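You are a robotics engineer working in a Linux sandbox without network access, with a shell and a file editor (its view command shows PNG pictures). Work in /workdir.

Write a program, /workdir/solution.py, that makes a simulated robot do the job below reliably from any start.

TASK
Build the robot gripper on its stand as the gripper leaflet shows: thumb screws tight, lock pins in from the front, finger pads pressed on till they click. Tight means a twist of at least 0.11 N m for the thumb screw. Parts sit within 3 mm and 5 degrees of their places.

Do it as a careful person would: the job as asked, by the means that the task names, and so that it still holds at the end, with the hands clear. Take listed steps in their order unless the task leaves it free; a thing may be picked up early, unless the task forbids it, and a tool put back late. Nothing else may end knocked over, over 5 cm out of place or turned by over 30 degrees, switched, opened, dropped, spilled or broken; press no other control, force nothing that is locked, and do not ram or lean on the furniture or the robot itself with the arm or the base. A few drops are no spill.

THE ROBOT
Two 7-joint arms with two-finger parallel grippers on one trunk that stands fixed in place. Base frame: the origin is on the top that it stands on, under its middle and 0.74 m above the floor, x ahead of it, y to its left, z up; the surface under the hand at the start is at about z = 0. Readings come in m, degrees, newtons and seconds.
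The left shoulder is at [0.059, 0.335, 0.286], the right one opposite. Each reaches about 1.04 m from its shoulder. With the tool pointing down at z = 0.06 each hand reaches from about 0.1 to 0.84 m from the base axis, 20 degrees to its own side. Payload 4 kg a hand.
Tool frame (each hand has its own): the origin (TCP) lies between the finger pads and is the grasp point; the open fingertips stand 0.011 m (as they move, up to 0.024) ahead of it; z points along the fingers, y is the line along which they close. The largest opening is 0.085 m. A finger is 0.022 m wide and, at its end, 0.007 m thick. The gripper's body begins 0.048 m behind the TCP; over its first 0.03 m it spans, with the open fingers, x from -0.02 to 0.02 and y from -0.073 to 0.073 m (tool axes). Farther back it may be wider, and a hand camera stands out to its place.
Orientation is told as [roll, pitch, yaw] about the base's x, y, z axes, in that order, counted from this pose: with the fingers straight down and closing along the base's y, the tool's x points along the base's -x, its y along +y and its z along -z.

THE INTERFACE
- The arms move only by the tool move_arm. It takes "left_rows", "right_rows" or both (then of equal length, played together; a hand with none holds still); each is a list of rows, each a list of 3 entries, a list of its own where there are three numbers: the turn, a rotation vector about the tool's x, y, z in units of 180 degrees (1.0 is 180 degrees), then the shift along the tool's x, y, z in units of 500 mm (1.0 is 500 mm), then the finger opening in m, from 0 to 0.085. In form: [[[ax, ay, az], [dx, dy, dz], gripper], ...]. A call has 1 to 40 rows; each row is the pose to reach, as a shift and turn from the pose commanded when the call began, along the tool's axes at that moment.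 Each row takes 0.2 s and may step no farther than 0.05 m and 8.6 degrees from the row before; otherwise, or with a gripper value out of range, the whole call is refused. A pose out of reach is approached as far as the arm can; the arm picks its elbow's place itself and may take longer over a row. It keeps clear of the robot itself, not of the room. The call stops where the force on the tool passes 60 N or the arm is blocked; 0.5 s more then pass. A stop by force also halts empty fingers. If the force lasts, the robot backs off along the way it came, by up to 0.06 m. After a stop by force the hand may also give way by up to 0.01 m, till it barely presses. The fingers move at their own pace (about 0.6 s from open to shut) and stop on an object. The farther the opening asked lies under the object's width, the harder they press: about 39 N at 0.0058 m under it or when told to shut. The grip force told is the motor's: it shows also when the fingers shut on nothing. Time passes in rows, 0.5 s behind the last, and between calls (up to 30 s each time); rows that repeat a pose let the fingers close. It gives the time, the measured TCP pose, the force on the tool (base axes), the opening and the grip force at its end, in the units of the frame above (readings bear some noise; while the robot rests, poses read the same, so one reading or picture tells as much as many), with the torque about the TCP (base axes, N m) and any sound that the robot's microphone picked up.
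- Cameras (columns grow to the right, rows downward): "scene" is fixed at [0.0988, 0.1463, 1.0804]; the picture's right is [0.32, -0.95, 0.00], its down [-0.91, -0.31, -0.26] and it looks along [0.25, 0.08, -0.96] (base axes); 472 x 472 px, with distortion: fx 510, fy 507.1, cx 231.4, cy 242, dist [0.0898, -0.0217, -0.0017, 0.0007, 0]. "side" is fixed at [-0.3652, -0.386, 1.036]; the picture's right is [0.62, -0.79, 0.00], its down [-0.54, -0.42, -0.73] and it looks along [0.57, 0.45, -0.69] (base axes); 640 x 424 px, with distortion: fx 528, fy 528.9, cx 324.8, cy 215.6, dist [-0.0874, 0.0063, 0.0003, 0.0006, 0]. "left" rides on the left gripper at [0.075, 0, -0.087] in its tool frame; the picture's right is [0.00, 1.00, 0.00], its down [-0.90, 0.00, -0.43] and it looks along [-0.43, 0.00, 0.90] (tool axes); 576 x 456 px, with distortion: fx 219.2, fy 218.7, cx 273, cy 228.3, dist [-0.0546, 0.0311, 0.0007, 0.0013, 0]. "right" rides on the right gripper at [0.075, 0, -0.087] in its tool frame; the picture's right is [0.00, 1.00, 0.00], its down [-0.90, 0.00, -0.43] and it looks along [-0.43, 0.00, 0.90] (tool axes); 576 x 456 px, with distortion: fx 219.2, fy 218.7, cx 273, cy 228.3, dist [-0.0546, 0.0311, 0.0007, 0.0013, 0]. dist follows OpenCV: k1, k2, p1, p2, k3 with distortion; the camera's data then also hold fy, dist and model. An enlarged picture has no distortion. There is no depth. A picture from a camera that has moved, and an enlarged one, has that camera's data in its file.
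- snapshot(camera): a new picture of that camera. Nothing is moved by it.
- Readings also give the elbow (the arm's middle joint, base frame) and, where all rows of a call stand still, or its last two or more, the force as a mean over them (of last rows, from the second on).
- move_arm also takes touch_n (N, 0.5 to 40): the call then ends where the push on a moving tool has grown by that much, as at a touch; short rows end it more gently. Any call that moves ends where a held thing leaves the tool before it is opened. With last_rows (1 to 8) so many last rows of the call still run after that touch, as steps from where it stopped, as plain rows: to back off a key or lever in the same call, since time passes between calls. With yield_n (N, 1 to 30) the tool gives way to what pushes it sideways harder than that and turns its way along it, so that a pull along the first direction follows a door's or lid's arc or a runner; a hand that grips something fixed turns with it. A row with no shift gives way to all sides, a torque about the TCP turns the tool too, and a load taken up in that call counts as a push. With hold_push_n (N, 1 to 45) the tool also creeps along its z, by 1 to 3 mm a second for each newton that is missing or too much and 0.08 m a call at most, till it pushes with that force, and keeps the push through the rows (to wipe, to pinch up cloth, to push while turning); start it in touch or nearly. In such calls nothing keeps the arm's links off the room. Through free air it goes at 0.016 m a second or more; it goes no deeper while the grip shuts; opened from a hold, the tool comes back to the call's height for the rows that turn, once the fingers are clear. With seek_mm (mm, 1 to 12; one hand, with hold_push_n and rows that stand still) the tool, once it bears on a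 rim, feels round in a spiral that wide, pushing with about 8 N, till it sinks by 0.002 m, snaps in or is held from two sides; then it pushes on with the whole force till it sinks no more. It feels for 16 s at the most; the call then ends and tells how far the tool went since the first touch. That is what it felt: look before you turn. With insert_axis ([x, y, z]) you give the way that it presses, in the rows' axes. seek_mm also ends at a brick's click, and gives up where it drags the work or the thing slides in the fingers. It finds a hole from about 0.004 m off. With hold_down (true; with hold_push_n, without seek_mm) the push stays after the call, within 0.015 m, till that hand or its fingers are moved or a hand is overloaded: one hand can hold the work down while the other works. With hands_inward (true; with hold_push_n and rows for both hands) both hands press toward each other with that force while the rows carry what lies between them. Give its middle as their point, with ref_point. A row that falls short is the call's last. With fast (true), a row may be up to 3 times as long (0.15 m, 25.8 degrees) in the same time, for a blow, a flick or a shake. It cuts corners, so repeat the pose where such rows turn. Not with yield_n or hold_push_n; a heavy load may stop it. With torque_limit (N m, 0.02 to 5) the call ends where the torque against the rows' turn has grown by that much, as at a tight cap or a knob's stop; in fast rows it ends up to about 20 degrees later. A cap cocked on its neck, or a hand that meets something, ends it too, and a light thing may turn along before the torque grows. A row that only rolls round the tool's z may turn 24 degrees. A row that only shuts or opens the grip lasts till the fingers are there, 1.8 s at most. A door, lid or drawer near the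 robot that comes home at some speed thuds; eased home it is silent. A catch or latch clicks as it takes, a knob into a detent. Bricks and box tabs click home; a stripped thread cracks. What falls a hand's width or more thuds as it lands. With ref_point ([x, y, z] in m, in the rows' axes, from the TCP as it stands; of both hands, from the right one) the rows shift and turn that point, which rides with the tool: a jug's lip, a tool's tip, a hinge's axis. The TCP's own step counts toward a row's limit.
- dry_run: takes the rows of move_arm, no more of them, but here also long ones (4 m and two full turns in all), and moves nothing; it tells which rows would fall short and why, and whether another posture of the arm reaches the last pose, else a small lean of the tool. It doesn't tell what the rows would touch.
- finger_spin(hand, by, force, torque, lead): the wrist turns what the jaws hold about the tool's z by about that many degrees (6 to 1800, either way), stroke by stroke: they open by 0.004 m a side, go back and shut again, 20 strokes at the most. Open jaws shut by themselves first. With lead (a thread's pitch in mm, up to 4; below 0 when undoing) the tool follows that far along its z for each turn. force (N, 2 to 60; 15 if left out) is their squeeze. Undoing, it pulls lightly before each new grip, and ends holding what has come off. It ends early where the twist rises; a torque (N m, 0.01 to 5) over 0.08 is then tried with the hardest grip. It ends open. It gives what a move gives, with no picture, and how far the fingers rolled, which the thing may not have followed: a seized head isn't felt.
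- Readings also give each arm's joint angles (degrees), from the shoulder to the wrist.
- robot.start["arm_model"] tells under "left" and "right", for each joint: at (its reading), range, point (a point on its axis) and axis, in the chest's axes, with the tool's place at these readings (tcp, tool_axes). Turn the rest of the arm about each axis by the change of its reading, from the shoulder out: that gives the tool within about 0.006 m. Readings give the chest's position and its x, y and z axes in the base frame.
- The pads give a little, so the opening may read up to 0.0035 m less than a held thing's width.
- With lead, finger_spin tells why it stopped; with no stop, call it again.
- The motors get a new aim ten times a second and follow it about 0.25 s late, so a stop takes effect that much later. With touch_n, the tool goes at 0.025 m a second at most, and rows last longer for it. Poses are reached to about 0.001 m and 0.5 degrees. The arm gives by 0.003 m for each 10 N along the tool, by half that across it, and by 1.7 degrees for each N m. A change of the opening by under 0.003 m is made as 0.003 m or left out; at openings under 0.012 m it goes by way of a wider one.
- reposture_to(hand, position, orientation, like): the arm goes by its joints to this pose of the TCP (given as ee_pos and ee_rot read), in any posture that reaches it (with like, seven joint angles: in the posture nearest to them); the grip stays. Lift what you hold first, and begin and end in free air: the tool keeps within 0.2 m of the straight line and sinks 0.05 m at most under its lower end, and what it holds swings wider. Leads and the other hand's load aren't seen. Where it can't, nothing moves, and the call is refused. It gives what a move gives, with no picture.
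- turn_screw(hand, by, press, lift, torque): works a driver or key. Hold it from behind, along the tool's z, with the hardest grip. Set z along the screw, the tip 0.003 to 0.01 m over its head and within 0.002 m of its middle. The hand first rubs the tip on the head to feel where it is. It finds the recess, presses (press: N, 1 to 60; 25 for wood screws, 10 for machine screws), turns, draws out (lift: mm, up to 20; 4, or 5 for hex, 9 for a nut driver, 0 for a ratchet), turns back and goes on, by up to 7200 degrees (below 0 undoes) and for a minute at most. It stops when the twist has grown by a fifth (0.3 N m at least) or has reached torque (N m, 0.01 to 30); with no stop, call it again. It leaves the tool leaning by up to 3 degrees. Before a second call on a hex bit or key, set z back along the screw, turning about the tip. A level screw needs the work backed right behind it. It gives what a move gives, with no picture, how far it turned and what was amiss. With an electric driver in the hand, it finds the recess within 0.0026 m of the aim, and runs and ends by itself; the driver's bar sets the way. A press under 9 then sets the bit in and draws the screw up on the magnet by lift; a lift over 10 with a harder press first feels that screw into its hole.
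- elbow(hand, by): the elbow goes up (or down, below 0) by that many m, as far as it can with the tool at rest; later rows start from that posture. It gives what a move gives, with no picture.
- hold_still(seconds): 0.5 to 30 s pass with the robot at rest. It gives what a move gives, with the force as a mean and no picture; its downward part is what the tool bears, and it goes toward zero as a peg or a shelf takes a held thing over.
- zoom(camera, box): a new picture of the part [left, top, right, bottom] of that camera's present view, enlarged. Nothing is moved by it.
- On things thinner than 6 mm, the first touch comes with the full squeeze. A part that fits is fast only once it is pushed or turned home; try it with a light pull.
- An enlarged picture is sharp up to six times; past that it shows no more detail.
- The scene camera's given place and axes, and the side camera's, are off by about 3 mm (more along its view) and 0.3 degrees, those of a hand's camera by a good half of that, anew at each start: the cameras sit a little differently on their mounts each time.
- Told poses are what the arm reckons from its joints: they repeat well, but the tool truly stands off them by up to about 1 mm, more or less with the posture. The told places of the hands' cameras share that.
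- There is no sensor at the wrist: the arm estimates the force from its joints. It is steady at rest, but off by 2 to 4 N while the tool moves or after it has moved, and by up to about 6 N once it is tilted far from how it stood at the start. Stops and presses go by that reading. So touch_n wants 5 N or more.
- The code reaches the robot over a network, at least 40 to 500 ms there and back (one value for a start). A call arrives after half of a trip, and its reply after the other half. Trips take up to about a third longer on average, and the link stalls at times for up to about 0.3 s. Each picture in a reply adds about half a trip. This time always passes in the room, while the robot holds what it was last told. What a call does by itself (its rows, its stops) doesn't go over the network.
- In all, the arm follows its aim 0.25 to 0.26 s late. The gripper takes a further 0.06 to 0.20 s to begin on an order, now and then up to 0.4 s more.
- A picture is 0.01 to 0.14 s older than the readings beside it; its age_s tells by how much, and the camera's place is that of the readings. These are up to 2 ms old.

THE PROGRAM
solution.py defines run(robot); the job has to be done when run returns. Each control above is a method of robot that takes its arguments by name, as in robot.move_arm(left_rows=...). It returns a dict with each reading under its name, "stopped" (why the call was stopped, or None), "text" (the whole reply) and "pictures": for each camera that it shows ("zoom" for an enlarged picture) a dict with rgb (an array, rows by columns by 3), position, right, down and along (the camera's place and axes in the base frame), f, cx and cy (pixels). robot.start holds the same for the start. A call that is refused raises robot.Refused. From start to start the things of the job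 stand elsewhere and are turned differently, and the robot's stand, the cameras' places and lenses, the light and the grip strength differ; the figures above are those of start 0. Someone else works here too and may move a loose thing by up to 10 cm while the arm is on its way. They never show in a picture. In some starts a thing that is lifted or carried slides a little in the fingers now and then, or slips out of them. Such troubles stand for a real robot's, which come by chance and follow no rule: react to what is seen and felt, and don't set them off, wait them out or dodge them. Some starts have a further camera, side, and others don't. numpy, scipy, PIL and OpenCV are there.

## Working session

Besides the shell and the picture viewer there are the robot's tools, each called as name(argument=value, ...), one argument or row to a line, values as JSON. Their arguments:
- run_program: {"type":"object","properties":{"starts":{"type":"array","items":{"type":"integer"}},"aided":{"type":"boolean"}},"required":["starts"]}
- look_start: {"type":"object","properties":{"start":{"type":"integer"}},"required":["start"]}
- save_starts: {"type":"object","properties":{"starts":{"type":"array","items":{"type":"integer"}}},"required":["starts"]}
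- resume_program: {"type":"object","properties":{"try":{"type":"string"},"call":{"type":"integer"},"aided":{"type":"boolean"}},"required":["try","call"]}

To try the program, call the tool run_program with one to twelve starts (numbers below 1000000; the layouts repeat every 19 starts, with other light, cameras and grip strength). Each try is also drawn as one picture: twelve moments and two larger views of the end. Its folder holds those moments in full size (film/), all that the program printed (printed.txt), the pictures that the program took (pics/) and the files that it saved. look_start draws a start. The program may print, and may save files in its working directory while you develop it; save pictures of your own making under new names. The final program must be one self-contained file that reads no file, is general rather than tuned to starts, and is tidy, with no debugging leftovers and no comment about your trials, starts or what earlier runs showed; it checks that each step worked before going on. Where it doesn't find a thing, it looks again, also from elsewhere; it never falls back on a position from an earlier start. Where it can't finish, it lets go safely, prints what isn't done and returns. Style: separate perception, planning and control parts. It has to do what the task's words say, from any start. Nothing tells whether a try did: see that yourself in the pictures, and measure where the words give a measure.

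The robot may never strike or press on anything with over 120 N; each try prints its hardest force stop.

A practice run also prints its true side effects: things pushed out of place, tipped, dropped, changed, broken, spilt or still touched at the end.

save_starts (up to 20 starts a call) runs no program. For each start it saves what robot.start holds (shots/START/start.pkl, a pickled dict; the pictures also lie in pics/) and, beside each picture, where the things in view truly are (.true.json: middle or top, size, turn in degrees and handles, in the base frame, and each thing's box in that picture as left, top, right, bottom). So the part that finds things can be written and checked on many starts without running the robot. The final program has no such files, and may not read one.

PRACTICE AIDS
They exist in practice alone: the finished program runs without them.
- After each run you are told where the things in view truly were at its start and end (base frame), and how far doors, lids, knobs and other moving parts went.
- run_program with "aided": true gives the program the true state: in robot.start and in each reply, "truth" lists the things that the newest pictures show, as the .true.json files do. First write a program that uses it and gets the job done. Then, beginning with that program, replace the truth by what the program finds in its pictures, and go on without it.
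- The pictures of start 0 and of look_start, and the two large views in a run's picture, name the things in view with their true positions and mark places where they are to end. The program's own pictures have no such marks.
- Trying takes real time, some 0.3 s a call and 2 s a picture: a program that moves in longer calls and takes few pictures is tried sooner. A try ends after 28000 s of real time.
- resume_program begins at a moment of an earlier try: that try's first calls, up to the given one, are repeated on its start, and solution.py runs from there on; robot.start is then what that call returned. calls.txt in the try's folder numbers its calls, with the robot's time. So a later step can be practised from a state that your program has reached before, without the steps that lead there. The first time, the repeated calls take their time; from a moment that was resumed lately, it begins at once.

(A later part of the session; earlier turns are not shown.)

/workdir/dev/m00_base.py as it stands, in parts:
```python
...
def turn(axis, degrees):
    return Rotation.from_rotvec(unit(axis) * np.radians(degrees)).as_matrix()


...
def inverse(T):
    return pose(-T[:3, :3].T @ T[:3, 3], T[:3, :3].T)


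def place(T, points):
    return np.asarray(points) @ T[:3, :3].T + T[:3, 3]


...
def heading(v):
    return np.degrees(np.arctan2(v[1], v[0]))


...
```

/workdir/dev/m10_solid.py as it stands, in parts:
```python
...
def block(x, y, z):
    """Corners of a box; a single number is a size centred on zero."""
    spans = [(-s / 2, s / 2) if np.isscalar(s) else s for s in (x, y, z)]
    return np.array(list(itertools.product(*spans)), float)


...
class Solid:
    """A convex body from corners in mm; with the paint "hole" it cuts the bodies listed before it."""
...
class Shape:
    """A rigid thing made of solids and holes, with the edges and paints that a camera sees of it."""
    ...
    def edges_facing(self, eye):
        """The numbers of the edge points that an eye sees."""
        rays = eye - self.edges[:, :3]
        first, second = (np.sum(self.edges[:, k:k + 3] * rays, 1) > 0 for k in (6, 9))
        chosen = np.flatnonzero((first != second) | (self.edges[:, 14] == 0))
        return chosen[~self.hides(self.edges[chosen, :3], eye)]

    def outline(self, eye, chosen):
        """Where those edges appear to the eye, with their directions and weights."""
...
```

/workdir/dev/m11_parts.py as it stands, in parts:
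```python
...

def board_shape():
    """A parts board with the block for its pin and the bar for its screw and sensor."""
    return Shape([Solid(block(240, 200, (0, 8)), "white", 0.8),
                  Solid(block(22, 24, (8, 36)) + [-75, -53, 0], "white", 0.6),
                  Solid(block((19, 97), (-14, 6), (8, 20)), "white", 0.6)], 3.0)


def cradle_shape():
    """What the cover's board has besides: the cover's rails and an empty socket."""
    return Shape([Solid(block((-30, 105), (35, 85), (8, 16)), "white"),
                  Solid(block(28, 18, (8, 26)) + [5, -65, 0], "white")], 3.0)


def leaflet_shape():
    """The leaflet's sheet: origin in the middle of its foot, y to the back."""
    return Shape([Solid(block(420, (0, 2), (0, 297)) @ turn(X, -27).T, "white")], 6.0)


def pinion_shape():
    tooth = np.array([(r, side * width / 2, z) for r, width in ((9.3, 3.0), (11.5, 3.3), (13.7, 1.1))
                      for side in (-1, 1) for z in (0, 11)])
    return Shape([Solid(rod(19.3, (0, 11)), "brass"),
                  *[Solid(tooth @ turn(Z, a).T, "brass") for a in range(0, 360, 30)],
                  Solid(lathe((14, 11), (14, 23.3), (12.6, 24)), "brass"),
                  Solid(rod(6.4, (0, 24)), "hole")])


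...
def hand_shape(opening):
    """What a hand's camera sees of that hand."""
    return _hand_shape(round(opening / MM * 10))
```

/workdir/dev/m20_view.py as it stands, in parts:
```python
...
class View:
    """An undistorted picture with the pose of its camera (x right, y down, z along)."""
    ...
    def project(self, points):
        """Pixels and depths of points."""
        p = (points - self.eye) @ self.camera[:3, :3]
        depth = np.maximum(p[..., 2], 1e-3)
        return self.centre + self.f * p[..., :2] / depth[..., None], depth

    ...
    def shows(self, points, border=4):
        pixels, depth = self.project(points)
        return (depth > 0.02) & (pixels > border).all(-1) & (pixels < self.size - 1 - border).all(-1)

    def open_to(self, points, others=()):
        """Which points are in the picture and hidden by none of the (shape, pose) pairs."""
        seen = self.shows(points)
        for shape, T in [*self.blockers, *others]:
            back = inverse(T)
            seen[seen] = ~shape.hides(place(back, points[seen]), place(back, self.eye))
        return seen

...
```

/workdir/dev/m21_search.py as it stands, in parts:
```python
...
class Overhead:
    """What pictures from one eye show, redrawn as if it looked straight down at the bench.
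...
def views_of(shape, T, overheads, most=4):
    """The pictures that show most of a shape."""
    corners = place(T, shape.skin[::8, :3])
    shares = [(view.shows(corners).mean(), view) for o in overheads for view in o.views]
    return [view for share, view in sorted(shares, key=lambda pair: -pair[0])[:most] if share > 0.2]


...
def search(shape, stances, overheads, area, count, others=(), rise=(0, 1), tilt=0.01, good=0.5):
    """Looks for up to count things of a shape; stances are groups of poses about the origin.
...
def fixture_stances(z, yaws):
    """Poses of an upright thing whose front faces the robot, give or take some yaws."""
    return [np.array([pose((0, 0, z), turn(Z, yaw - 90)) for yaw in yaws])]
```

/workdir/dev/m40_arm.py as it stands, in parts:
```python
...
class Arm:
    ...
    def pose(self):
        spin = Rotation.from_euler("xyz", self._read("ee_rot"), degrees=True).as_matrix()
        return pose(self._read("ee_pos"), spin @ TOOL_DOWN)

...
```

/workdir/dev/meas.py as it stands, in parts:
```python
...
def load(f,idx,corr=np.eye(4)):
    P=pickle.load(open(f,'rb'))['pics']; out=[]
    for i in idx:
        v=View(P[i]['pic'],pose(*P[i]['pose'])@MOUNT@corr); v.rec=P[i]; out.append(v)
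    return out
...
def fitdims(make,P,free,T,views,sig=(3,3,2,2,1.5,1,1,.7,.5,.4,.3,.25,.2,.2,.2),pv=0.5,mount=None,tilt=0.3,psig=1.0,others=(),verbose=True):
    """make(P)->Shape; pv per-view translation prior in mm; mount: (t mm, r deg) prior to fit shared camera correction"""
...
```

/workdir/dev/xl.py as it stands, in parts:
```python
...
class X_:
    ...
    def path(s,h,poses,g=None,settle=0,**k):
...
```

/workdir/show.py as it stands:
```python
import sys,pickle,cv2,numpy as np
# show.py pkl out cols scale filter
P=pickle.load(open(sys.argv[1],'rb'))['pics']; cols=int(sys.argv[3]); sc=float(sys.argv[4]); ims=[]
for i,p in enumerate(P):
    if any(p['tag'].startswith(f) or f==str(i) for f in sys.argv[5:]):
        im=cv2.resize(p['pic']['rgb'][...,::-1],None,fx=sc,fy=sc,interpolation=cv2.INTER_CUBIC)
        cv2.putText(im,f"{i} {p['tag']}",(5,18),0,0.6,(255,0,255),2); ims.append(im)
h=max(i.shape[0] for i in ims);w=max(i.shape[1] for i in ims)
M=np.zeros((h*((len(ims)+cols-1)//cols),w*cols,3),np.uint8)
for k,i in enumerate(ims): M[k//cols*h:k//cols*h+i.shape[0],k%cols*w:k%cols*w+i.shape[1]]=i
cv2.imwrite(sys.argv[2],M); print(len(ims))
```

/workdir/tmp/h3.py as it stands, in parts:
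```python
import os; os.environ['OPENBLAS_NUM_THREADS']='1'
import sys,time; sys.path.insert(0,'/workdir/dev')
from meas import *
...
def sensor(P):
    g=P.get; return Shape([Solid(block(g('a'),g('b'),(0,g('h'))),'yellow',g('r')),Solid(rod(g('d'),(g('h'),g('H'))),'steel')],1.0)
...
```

```bash
cd /workdir; python show.py runs/007_start0/x.pkl tmp/a.png 6 0.5 st0 st1 st2 st3 st4 st5; head -30 runs/007_start0/log.txt | cut -c1-330
```

```text
24
#1 zoom {'camera': 'left', 'box': [132, 195, 414, 418]}
#2 zoom {'camera': 'left', 'box': [0, 20, 300, 257]}
#3 zoom {'camera': 'left', 'box': [276, 20, 576, 257]}
#4 zoom {'camera': 'right', 'box': [132, 195, 414, 418]}
#5 zoom {'camera': 'right', 'box': [0, 20, 300, 257]}
#6 zoom {'camera': 'right', 'box': [276, 20, 576, 257]}
#7 t=11 repost r   -> p=[398.1, -328.7, 791.3] r=[57.6, -37.8, -68.7] F=[-5.6, 1.6, 1.5] w=85.2 q=[0, -20, 0, 60, 0, 75, 132] 
#8 t=14 repost l   -> p=[511.4, 640.7, 362.4] r=[0.1, -0.1, 0.1] F=[-1.9, -0.3, 1.2] w=85.2 q=[-35, 34, -1, 49, 1, 97, -146] 
#9 t=15 move_a l n=1 d=[0.0, 0.0, 0.0] g=85.0  -> p=[511.6, 640.6, 362.7] r=[0.2, -0.1, 0.1] F=[-1.8, -0.3, 1.2] w=85.2  
      left joints allow a turn about the tool's z of: [350.0, -30.0]
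#10 zoom {'camera': 'left', 'box': [117, 10, 277, 136]}
#11 zoom {'camera': 'left', 'box': [117, 130, 277, 256]}
#12 zoom {'camera': 'left', 'box': [269, 10, 429, 136]}
#13 zoom {'camera': 'left', 'box': [269, 130, 429, 256]}
#14 t=20 repost l   -> p=[260.9, 640.2, 362.3] r=[0.2, -0.1, 0.1] F=[0.8, -0.4, -0.8] w=85.2 q=[-53, 8, 5, 88, -1, 84, -122] 
#15 t=22 move_a l n=1 d=[0.0, 0.0, 0.0] g=85.0  -> p=[261.6, 640.3, 362.3] r=[0.1, 0.0, 0.1] F=[0.9, -0.5, -1.0] w=85.2  
      left joints allow a turn about the tool's z of: [300.0, -50.0]
#16 zoom {'camera': 'left', 'box': [117, 10, 277, 136]}
#17 zoom {'camera': 'left', 'box': [117, 130, 277, 256]}
#18 zoom {'camera': 'left', 'box': [269, 10, 429, 136]}
#19 zoom {'camera': 'left', 'box': [269, 130, 429, 256]}
#20 t=27 repost l   -> p=[261.5, 400.3, 362.9] r=[0.0, 0.0, -0.1] F=[0.2, 1.7, -1.3] w=85.2 q=[-55, -15, -25, 107, -6, 87, -148] 
#21 t=28 move_a l n=1 d=[0.0, 0.0, 0.0] g=85.0  -> p=[261.5, 400.4, 362.9] r=[-0.1, 0.0, -0.1] F=[0.2, 1.6, -1.2] w=85.2  
      left joints allow a turn about the tool's z of: [360.0, -100.0]
#22 zoom {'camera': 'left', 'box': [117, 10, 277, 136]}
#23 zoom {'camera': 'left', 'box': [117, 130, 277, 256]}
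#24 zoom {'camera': 'left', 'box': [269, 10, 429, 136]}
#25 zoom {'camera': 'left', 'box': [269, 130, 429, 256]}
#26 t=36 repost l   -> p=[511.7, 400.6, 363.0] r=[0.1, 0.0, 0.0] F=[-2.0, 1.9, 0.4] w=85.2 q=[26, 26, 58, 73, -21, 92, -152] 
#27 t=37 move_a l n=1 d=[0.0, 0.0, 0.0] g=85.0  -> p=[511.6, 400.6, 362.9] r=[0.1, 0.0, 0.0] F=[-1.9, 1.9, 0.4] w=85.2  
```

View /workdir/tmp/a.png

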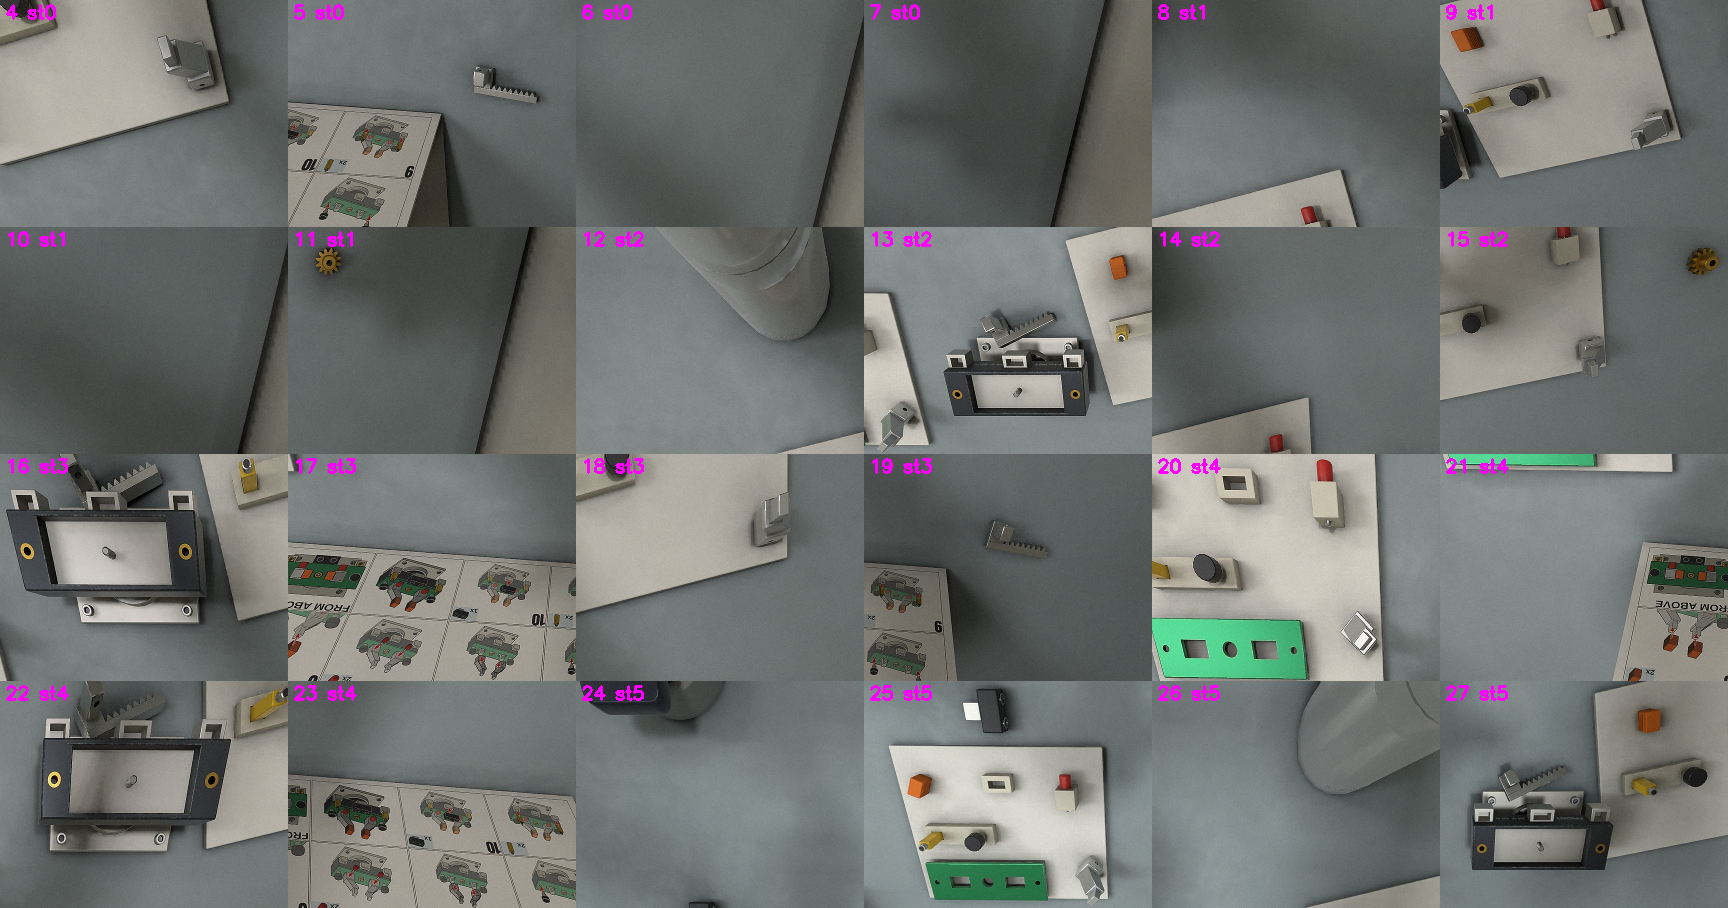

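```bash
cd /workdir; cat > dev/data.py <<'EOF'
"""dev only: survey data and truth"""
import sys,json,glob,pickle; sys.path.insert(0,'/workdir/dev')
from m40_arm import *
np.set_printoptions(precision=3,suppress=True,linewidth=200)
def truth(s):
    T={}
    for f in glob.glob(f'/workdir/shots/{s%19}/pics/*.true.json'):
        for t in json.load(open(f))['things']: T[(t['name'],tuple(t['centre']))]=t
    return list(T.values())
def survey(s):
    d=pickle.load(open(glob.glob(f'/workdir/runs/00[78]_start{s}/x.pkl')[0],'rb')); groups={}
    for p in d['pics']:
        if p['tag']=='start': continue
        v=View(p['pic'],p['pose']@p['mount'],[(hand_shape(p['width']),p['pose'])]); v.rgb=p['pic']['rgb']
        groups.setdefault(p['tag'],[]).append(v)
    return d['H'],list(groups.values())
def draw(v,items,scale=1.0):
    im=cv2.resize(v.rgb[...,::-1],None,fx=scale,fy=scale,interpolation=cv2.INTER_CUBIC).copy()
    for k,(sh,T) in enumerate(items):
        eye=place(inverse(T),v.eye); p,a,w=sh.outline(eye,sh.edges_facing(eye)); P=place(T,p); ok=v.open_to(P,[o for o in items if o[1] is not T])
        px=(v.project(P[ok])[0]+0.5)*scale-0.5
        for q in px: cv2.circle(im,(int(q[0]*16),int(q[1]*16)),13,[(255,0,255),(255,255,0),(0,0,255)][k%3],-1,cv2.LINE_AA,4)
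    return im
def mont(ims,out,cols):
    h=max(i.shape[0] for i in ims);w=max(i.shape[1] for i in ims)
    M=np.zeros((h*((len(ims)+cols-1)//cols),w*cols,3),np.uint8)
    for k,i in enumerate(ims): M[k//cols*h:k//cols*h+i.shape[0],k%cols*w:k%cols*w+i.shape[1]]=i
    cv2.imwrite(out,M)
def rectify(vs,T,z,half,px=3):
    n=(np.array(half)*2*px).astype(int); g=np.mgrid[0:n[1],0:n[0]]
    P=place(T,np.stack([(g[1]/px-half[0])*MM,(half[1]-g[0]/px)*MM,np.full(g[0].shape,z*MM)],-1))
    out=np.zeros((n[1],n[0],3),np.uint8)
    for v in vs:
        m=v.shows(P,1); im=cv2.remap(v.rgb[...,::-1].copy(),v.project(P)[0].astype(np.float32),None,cv2.INTER_CUBIC); out[m]=im[m]
    for x in range(-200,201,20):
        u=int((x+half[0])*px); w=int((half[1]-x)*px)
        cv2.line(out,(u,0),(u,8),(255,0,255)); cv2.putText(out,str(x),(u-10,20),0,0.35,(255,0,255))
        cv2.line(out,(0,w),(8,w),(255,0,255)); cv2.putText(out,str(x),(10,w+4),0,0.35,(255,0,255))
    return out
EOF
cat > tmp/b1.py <<'EOF'
import sys; sys.path.insert(0,'/workdir/dev')
from data import *
H,G=survey(0)
T=pose((0.36,-0.01,0),turn(Z,-91))
mont([rectify(G[k],T,20,(135,115)) for k in (4,5,6,7)],'tmp/a.png',2)
for k in (4,5,6,7): print(place(inverse(T),G[k][0].eye)*1000)
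EOF
OPENBLAS_NUM_THREADS=1 python tmp/b1.py; sed -n 1,25p tmp/h3.py
```

```text
[-171.389   74.899  450.358]
[-165.637 -176.794  450.269]
[  74.208 -172.404  450.566]
[ 70.247  77.465 450.666]
import os; os.environ['OPENBLAS_NUM_THREADS']='1'
import sys,time; sys.path.insert(0,'/workdir/dev')
from meas import *
_,TH,C=pickle.load(open('tmp/housing.pkl','rb'))
A='runs/006_start9/x.pkl';B='runs/004_start9/x.pkl'
def jit(P): return {k:v+0.013*i+0.007 for i,(k,v) in enumerate(P.items())}
def sideways(c,axis):  # lathe about z -> about axis
    return c[:,[0,2,1]] if axis=='y' else c[:,[2,0,1]]
def rack(P):
    g=P.get
    S=[Solid(block((-g('x0'),g('x1')),(-g('yb'),-g('yr')),(0,g('h'))),'steel',0.3),
       Solid(block((-g('x0'),g('bx')),(-g('yr'),g('by')),(0,g('h'))),'steel',0.3),
       Solid(block(g('px'),g('py'),(g('h'),g('H'))),'steel',g('r')),
       Solid(sideways(rod(g('hd'),(-g('py')/2,g('py')/2),(0,g('hz'))),'y'),'hole')]
    for i in range(8):
        x=g('t0')+g('p')*i
        S.append(Solid([(x+s*w/2,y,z) for s in(-1,1) for w,y in((g('w0'),-g('yr')),(g('w1'),-g('yt'))) for z in(0,g('h'))],'steel'))
    return Shape(S,1.2)
def finger(P):
    g=P.get
    S=[Solid(block(g('bx'),g('by'),(0,g('bh'))),'steel',g('r')),
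       Solid(np.vstack([block((-g('s0'),g('s1')),g('sy'),(g('bh')-0.01,g('bh')))[::2],block(g('nx'),g('sy'),(g('n0'),g('n1')))+[g('c'),0,0]]),'steel',g('r2')),
       Solid(block(g('tx'),g('ty'),(g('n1'),g('H')))+[g('ct'),0,0],'steel',g('r3')),
       Solid(sideways(rod(g('hd'),(-g('by')/2,g('by')/2),(0,g('hz'))),'y'),'hole')]
    return Shape(S,1.2)
```

View /workdir/tmp/a.png

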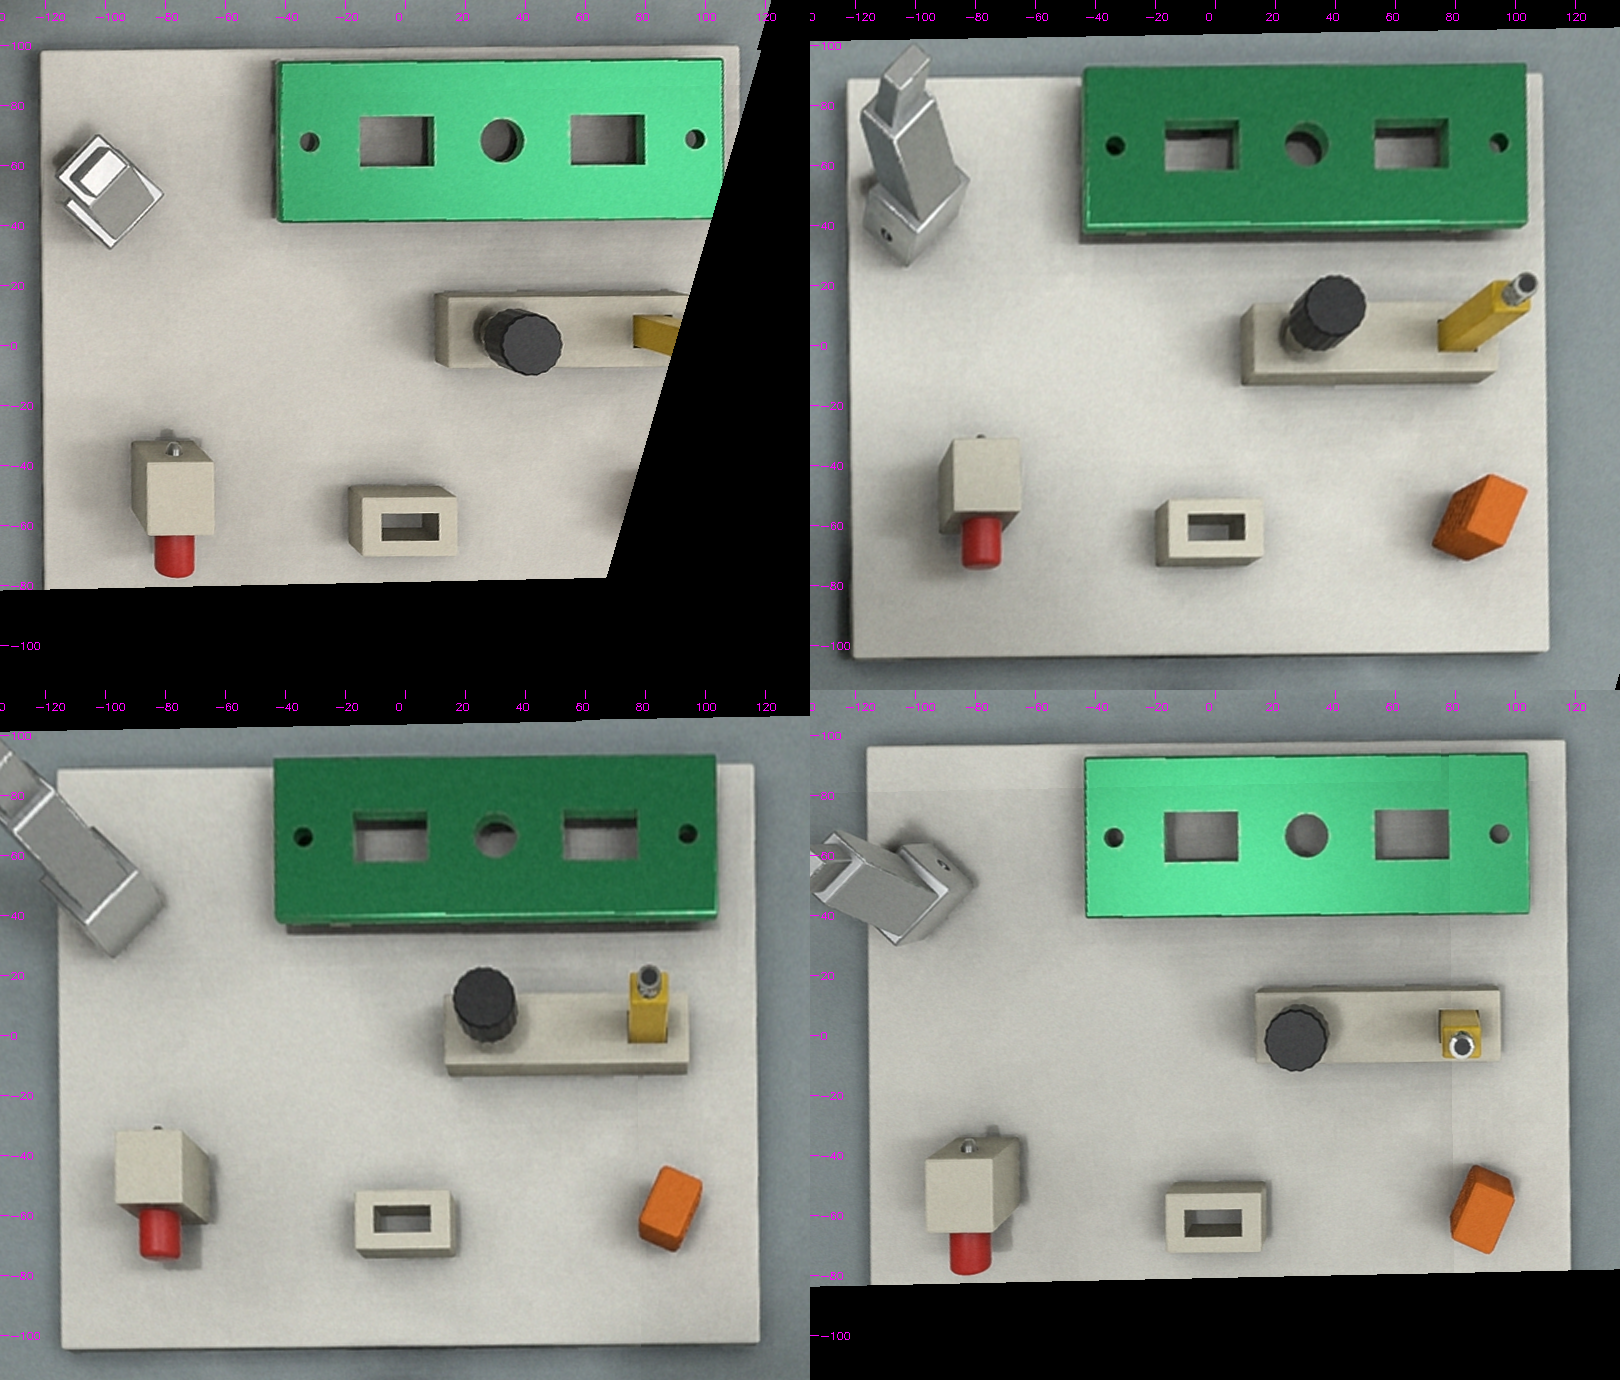

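```bash
cd /workdir; cat > tmp/b2.py <<'EOF'
import os; os.environ['OPENBLAS_NUM_THREADS']='1'
import sys,time,glob,json; sys.path.insert(0,'/workdir/dev')
from meas import *
def views(s,P,rad):
    d=pickle.load(open(glob.glob(f'runs/00[78]_start{s}/x.pkl')[0],'rb')); out=[]
    for p in d['pics']:
        if p['tag']=='start': continue
        v=View(p['pic'],p['pose']@p['mount']); px=v.project(np.array([P]))[0][0]
        if (px>-rad).all() and px[0]<576+rad and px[1]<454+rad: out.append(v)
    return out
def jit(P): return {k:v+0.013*i+0.007 for i,(k,v) in enumerate(P.items())}
def board(P):
    g=P.get
    return Shape([Solid(block(g('L'),g('W'),(0,g('h'))),'white',0.3),
      Solid(block(g('px'),g('py'),(g('h'),g('ph')))+[g('pcx'),g('pcy'),0],'white',0.3),
      Solid(block(g('bx'),g('by'),(g('h'),g('bh')))+[g('bcx'),g('bcy'),0],'white',0.3),
      Solid(block(g('sx'),g('sy'),(g('h'),g('sh')))+[g('scx'),g('scy'),0],'white',0.3),
      Solid(block(g('hx'),g('hy'),(g('h'),g('sh')))+[g('scx'),g('scy'),0],'hole'),
      ],3.0)
P=jit(dict(L=240,W=200,h=8,px=22,py=24,ph=36,pcx=-80,pcy=-46,bx=81,by=24,bh=20,bcx=55,bcy=4,sx=31,sy=20,sh=28,scx=0,scy=-60,hx=19,hy=9))
for s,c,yaw in ((0,(0.36,-0.01),-91),(3,(0.369,-0.148),-81),(8,(0.362,-0.196),-99)):
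    T=pose((*c,0),turn(Z,yaw)); vs=views(s,T[:3,3],60)
    Q,T2,_=fitdims(board,P,list(P),T,vs,sig=(3,3,2,2,1.5,1.5,1,1,.7,.5,.5,.5),pv=1.0,psig=2.0)
def tent(P):
    g=P.get
    return Shape([Solid([(x*g('L')/2,y,z) for x in(-1,1) for y,z in((0,0),(g('ty'),g('H')),(g('by'),0))],'white')],6.0)
for s in (2,6,9):
    for f in glob.glob(f'shots/{s}/pics/*.true.json'):
        for t in json.load(open(f))['things']:
            if 'leaflet' in t['name']: tt=t
    print(tt)
EOF
python tmp/b2.py | grep -v '^per view\|^score'
cat > tmp/b1.py <<'EOF'
import sys; sys.path.insert(0,'/workdir/dev')
from data import *
H,G=survey(9)
T=pose((0.644,-0.075,0),turn(Z,-85))
mont([rectify(G[k],T,z,(260,130),1.5) for k in (0,3,4) for z in (0,266)],'tmp/a.png',2)
for k in (0,3,4): print(place(inverse(T),G[k][0].eye)*1000)
EOF
OPENBLAS_NUM_THREADS=1 python tmp/b1.py;
```

```text
T [360.55  -9.45   5.33] [ -0.01   0.13 -90.48]
L=239.49(0.66)  W=202.11(0.56)  h=2.15(0.49)  px=21.49(0.20)  py=23.64(0.19)  ph=30.21(0.55)  pcx=-79.19(0.28)  pcy=-47.53(0.21)  bx=80.93(0.48)  by=23.69(0.14)  bh=14.07(0.57)  bcx=54.68(0.28)  bcy=2.43(0.14)  sx=31.53(0.24)  sy=19.51(0.16)  sh=16.52(0.55)  scx=-0.09(0.19)  scy=-61.57(0.21)  hx=19.09(0.34)  hy=9.15(0.20)
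T [ 369.31 -148.08    2.54] [  0.04  -0.18 -81.04]
L=239.16(0.48)  W=201.25(0.43)  h=5.04(0.29)  px=21.53(0.18)  py=23.63(0.16)  ph=33.56(0.34)  pcx=-78.41(0.20)  pcy=-47.20(0.17)  bx=81.41(0.27)  by=23.64(0.12)  bh=16.09(0.35)  bcx=55.03(0.16)  bcy=2.61(0.13)  sx=31.76(0.22)  sy=19.63(0.16)  sh=18.75(0.34)  scx=0.24(0.12)  scy=-61.25(0.17)  hx=18.87(0.33)  hy=8.92(0.20)
T [ 362.8  -195.07    5.01] [  0.24   0.19 -99.12]
L=238.92(0.65)  W=201.58(0.54)  h=2.33(0.48)  px=21.58(0.20)  py=23.89(0.19)  ph=30.22(0.52)  pcx=-78.91(0.27)  pcy=-46.98(0.19)  bx=81.23(0.37)  by=23.96(0.13)  bh=13.34(0.54)  bcx=55.27(0.24)  bcy=2.90(0.11)  sx=31.87(0.23)  sy=19.63(0.16)  sh=16.26(0.51)  scx=0.27(0.17)  scy=-61.16(0.19)  hx=18.98(0.33)  hy=9.07(0.20)
{'name': 'gripper leaflet', 'centre': [0.638, 0.065, 0.133], 'size': [0.42, 0.193, 0.265], 'yaw': -93.0, 'tilt': 0, 'foot_top_z': [0.0, 0.265], 'box': [-38, 187, 193, 383]}
{'name': 'gripper leaflet', 'centre': [0.614, -0.013, 0.133], 'size': [0.42, 0.193, 0.265], 'yaw': -74.0, 'tilt': 0, 'foot_top_z': [0.0, 0.265], 'box': [24, 189, 311, 426]}
{'name': 'gripper leaflet', 'centre': [0.644, -0.075, 0.133], 'size': [0.42, 0.193, 0.265], 'yaw': -85.0, 'tilt': 0, 'foot_top_z': [0.0, 0.265], 'box': [-30, 163, 380, 390]}
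[-332.321 -177.768  450.512]
[ -93.434 -198.873  449.851]
[ 145.25  -220.214  450.401]
```

View /workdir/tmp/a.png

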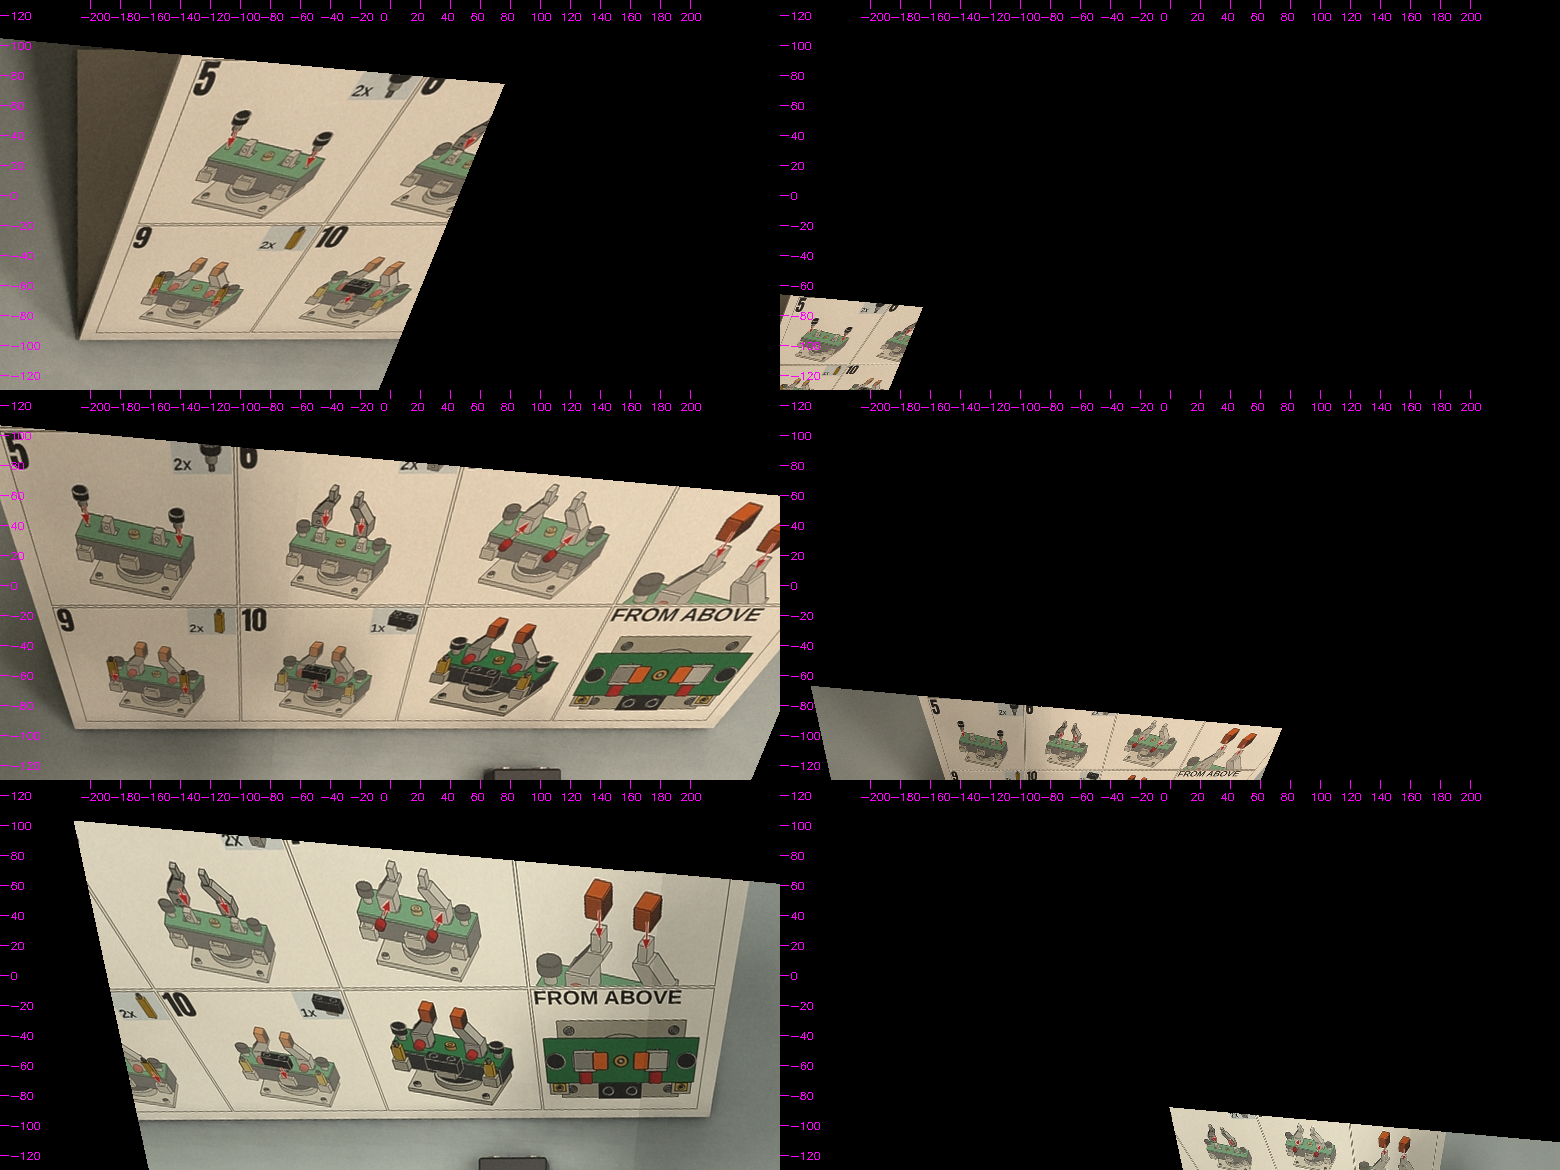

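```bash
cd /workdir; python - <<'EOF'
s=open('dev/m11_parts.py').read()
a=s.index('def board_shape():'); b=s.index('def pinion_shape')
s=s[:a]+'''def board_shape():
    """A parts board with the block for its pin and the bar for its screw and sensor."""
    return Shape([Solid(block(240, 200, (0, 8)), "white", 0.3),
                  Solid(block(21.6, 23.8, (8, 36)) + [-79, -46, 0], "white", 0.3),
                  Solid(block(81.3, 23.8, (8, 19)) + [55, 4, 0], "white", 0.3)], 3.0)


def cradle_shape():
    """What the cover's board has besides: an empty socket and the cover's rails."""
    return Shape([Solid(block(31.8, 19.6, (8, 21.5)) - 60 * Y, "white", 0.3),
                  Solid(block(19, 9, (8, 21.5)) - 60 * Y, "hole"),
                  *[Solid(block(8, 50, (8, 16)) + [x, 68, 0], "white") for x in (-30, 90)]], 2.0)


def leaflet_shape():
    """The leaflet, which stands like a tent: origin in the middle of its front foot, y to the back."""
    return Shape([Solid([(x, y, z) for x in (-210, 210) for y, z in ((0, 0), (134, 265), (193, 0))], "white")], 6.0)


'''+s[b:]
open('dev/m11_parts.py','w').write(s)
EOF
cat > tmp/s1.py <<'EOF'
import os; os.environ['OPENBLAS_NUM_THREADS']='1'
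import sys,time; sys.path.insert(0,'/workdir/dev')
from data import *
clock=time.process_time
for s in map(int,sys.argv[1:]):
    H,G=survey(s); tr=truth(s); t=clock()
    coarse=[Overhead(g,3*MM) for g in G]; print('L',s,'coarse',round(clock()-t,1)); t=clock()
    area=(H[:2,3]+[0,0.03],np.array([0.35,0.55]))
    H=fit(HOUSING,H,views_of(HOUSING,H,coarse,8),(2,2,1,0.2,0.2,1)); print(' housing',H.pose[:3,3]*1000,heading(H.pose[:3,0]),H.score,round(clock()-t,1)); H=H.pose; t=clock()
    known=[(HOUSING,H)]
    f=search(BOARD,fixture_stances(0,range(-46,47,2)),coarse,area,2,known)
    print(' boards',[((x.pose[:3,3]*1000).round(1),round(heading(x.pose[:3,0]),1),round(x.score,2),round(fit(CRADLE,x.pose,views_of(CRADLE,x.pose,coarse),(1,1,.5,.1,.1,.3)).score,2)) for x in f],round(clock()-t,1)); t=clock()
    print('  true',[(x['centre'],x['yaw']) for x in tr if 'board' in x['name']])
    known+=[(BOARD,x.pose) for x in f]
    f=search(LEAFLET,fixture_stances(0,range(-30,31,1)),coarse,(H[:2,3]+[0.3,0],np.array([0.15,0.25])),1,known)
    print(' leaflet',[((place(x.pose,[0,0.0965,0])*1000).round(1),round(heading(x.pose[:3,0]),1),round(x.score,2),round(x.edges,2),round(x.seen,2)) for x in f],round(clock()-t,1)); t=clock()
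    print('  true',[(x['centre'],x['yaw']) for x in tr if 'leaflet' in x['name']])
EOF
python tmp/s1.py 0 2 6 > tmp/o1.txt & python tmp/s1.py 9 13 17 > tmp/o2.txt; wait; cat tmp/o1.txt tmp/o2.txt | sed 's/np.float64//g;s/array//g'
```

```text
L 0 coarse 2.0
 housing [357.25  260.421  69.409] -89.95940467252649 0.8522891308271969 0.8
 boards [(([277.1, 454. ,  -2.1]), (-77.2), (0.83), (0.05)), (([359.2,  -9.9,  -0.1]), (-90.5), (0.63), (0.28))] 4.7
  true [([0.36, -0.01, 0.018], -91.0)]
 leaflet [(([657.7, 382.3,   0.8]), (-94.3), (0.36), (0.63), 0.36)] 2.0
  true []
L 2 coarse 2.3
 housing [358.322  59.983  68.824] -90.04274611782722 0.8272858352729315 0.7
 boards [(([361.3, 336.3,  -2.1]), (-94.1), (0.8), (0.05)), (([ 361.2, -164.7,    0.1]), (-96.3), (0.68), (0.22))] 5.4
  true []
 leaflet [(([640.1,  62.9,  -2.5]), (-92.6), (0.48), (0.94), 0.3)] 2.1
  true [([0.638, 0.065, 0.133], -93.0)]
L 6 coarse 1.9
 housing [356.978 -38.951  68.442] -89.8968999056815 0.8356295853729119 0.6
 boards [(([314.7, 215.3,  -2.2]), (-78.0), (0.85), (0.05)), (([ 256.2, -272.6,   -0.5]), (-96.9), (0.72), (0.09))] 3.7
  true []
 leaflet [(([617.4, -11.7,  -0. ]), (-74.4), (0.37), (0.75), 0.4)] 1.8
  true [([0.614, -0.013, 0.133], -74.0)]
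L 9 coarse 2.4
 housing [ 357.711 -140.325   69.093] -90.01355158839257 0.8691081826842889 0.7
 boards [(([213.1,  96.2,  -1.5]), (-95.1), (0.81), (0.05)), (([ 264.9, -378.4,   -1.3]), (-86.0), (0.72), (0.11))] 5.3
  true []
 leaflet [(([653.6, -79.7, -12. ]), (-84.8), (0.43), (0.82), 0.32)] 1.9
  true [([0.644, -0.075, 0.133], -85.0)]
L 13 coarse 2.1
 housing [358.918 210.516  69.052] -90.05169475391897 0.8443041938296721 0.8
 boards [(([368.8, 424.8,  -2.2]), (-93.3), (0.84), (0.06)), (([260.2, -41.2,  -1.6]), (-57.4), (0.71), (0.13))] 5.0
  true [([0.26, -0.041, 0.018], -57.0)]
 leaflet [(([641.6, 243.9, -10.7]), (-80.8), (0.45), (0.9), 0.35)] 2.1
  true []
L 17 coarse 1.8
 housing [358.323 410.796  69.49 ] -90.07445550777335 0.8720341988347263 0.7
 boards [(([379.9, 613.6,  -2.3]), (-98.3), (0.83), (0.04)), (([354.4, 132.1,   0.2]), (-97.3), (0.62), (0.28))] 4.0
  true [([0.354, 0.132, 0.018], -97.0)]
 leaflet [(([634.2, 301.3,  -9.3]), (-83.9), (0.47), (0.84), 0.39)] 1.6
  true []
```

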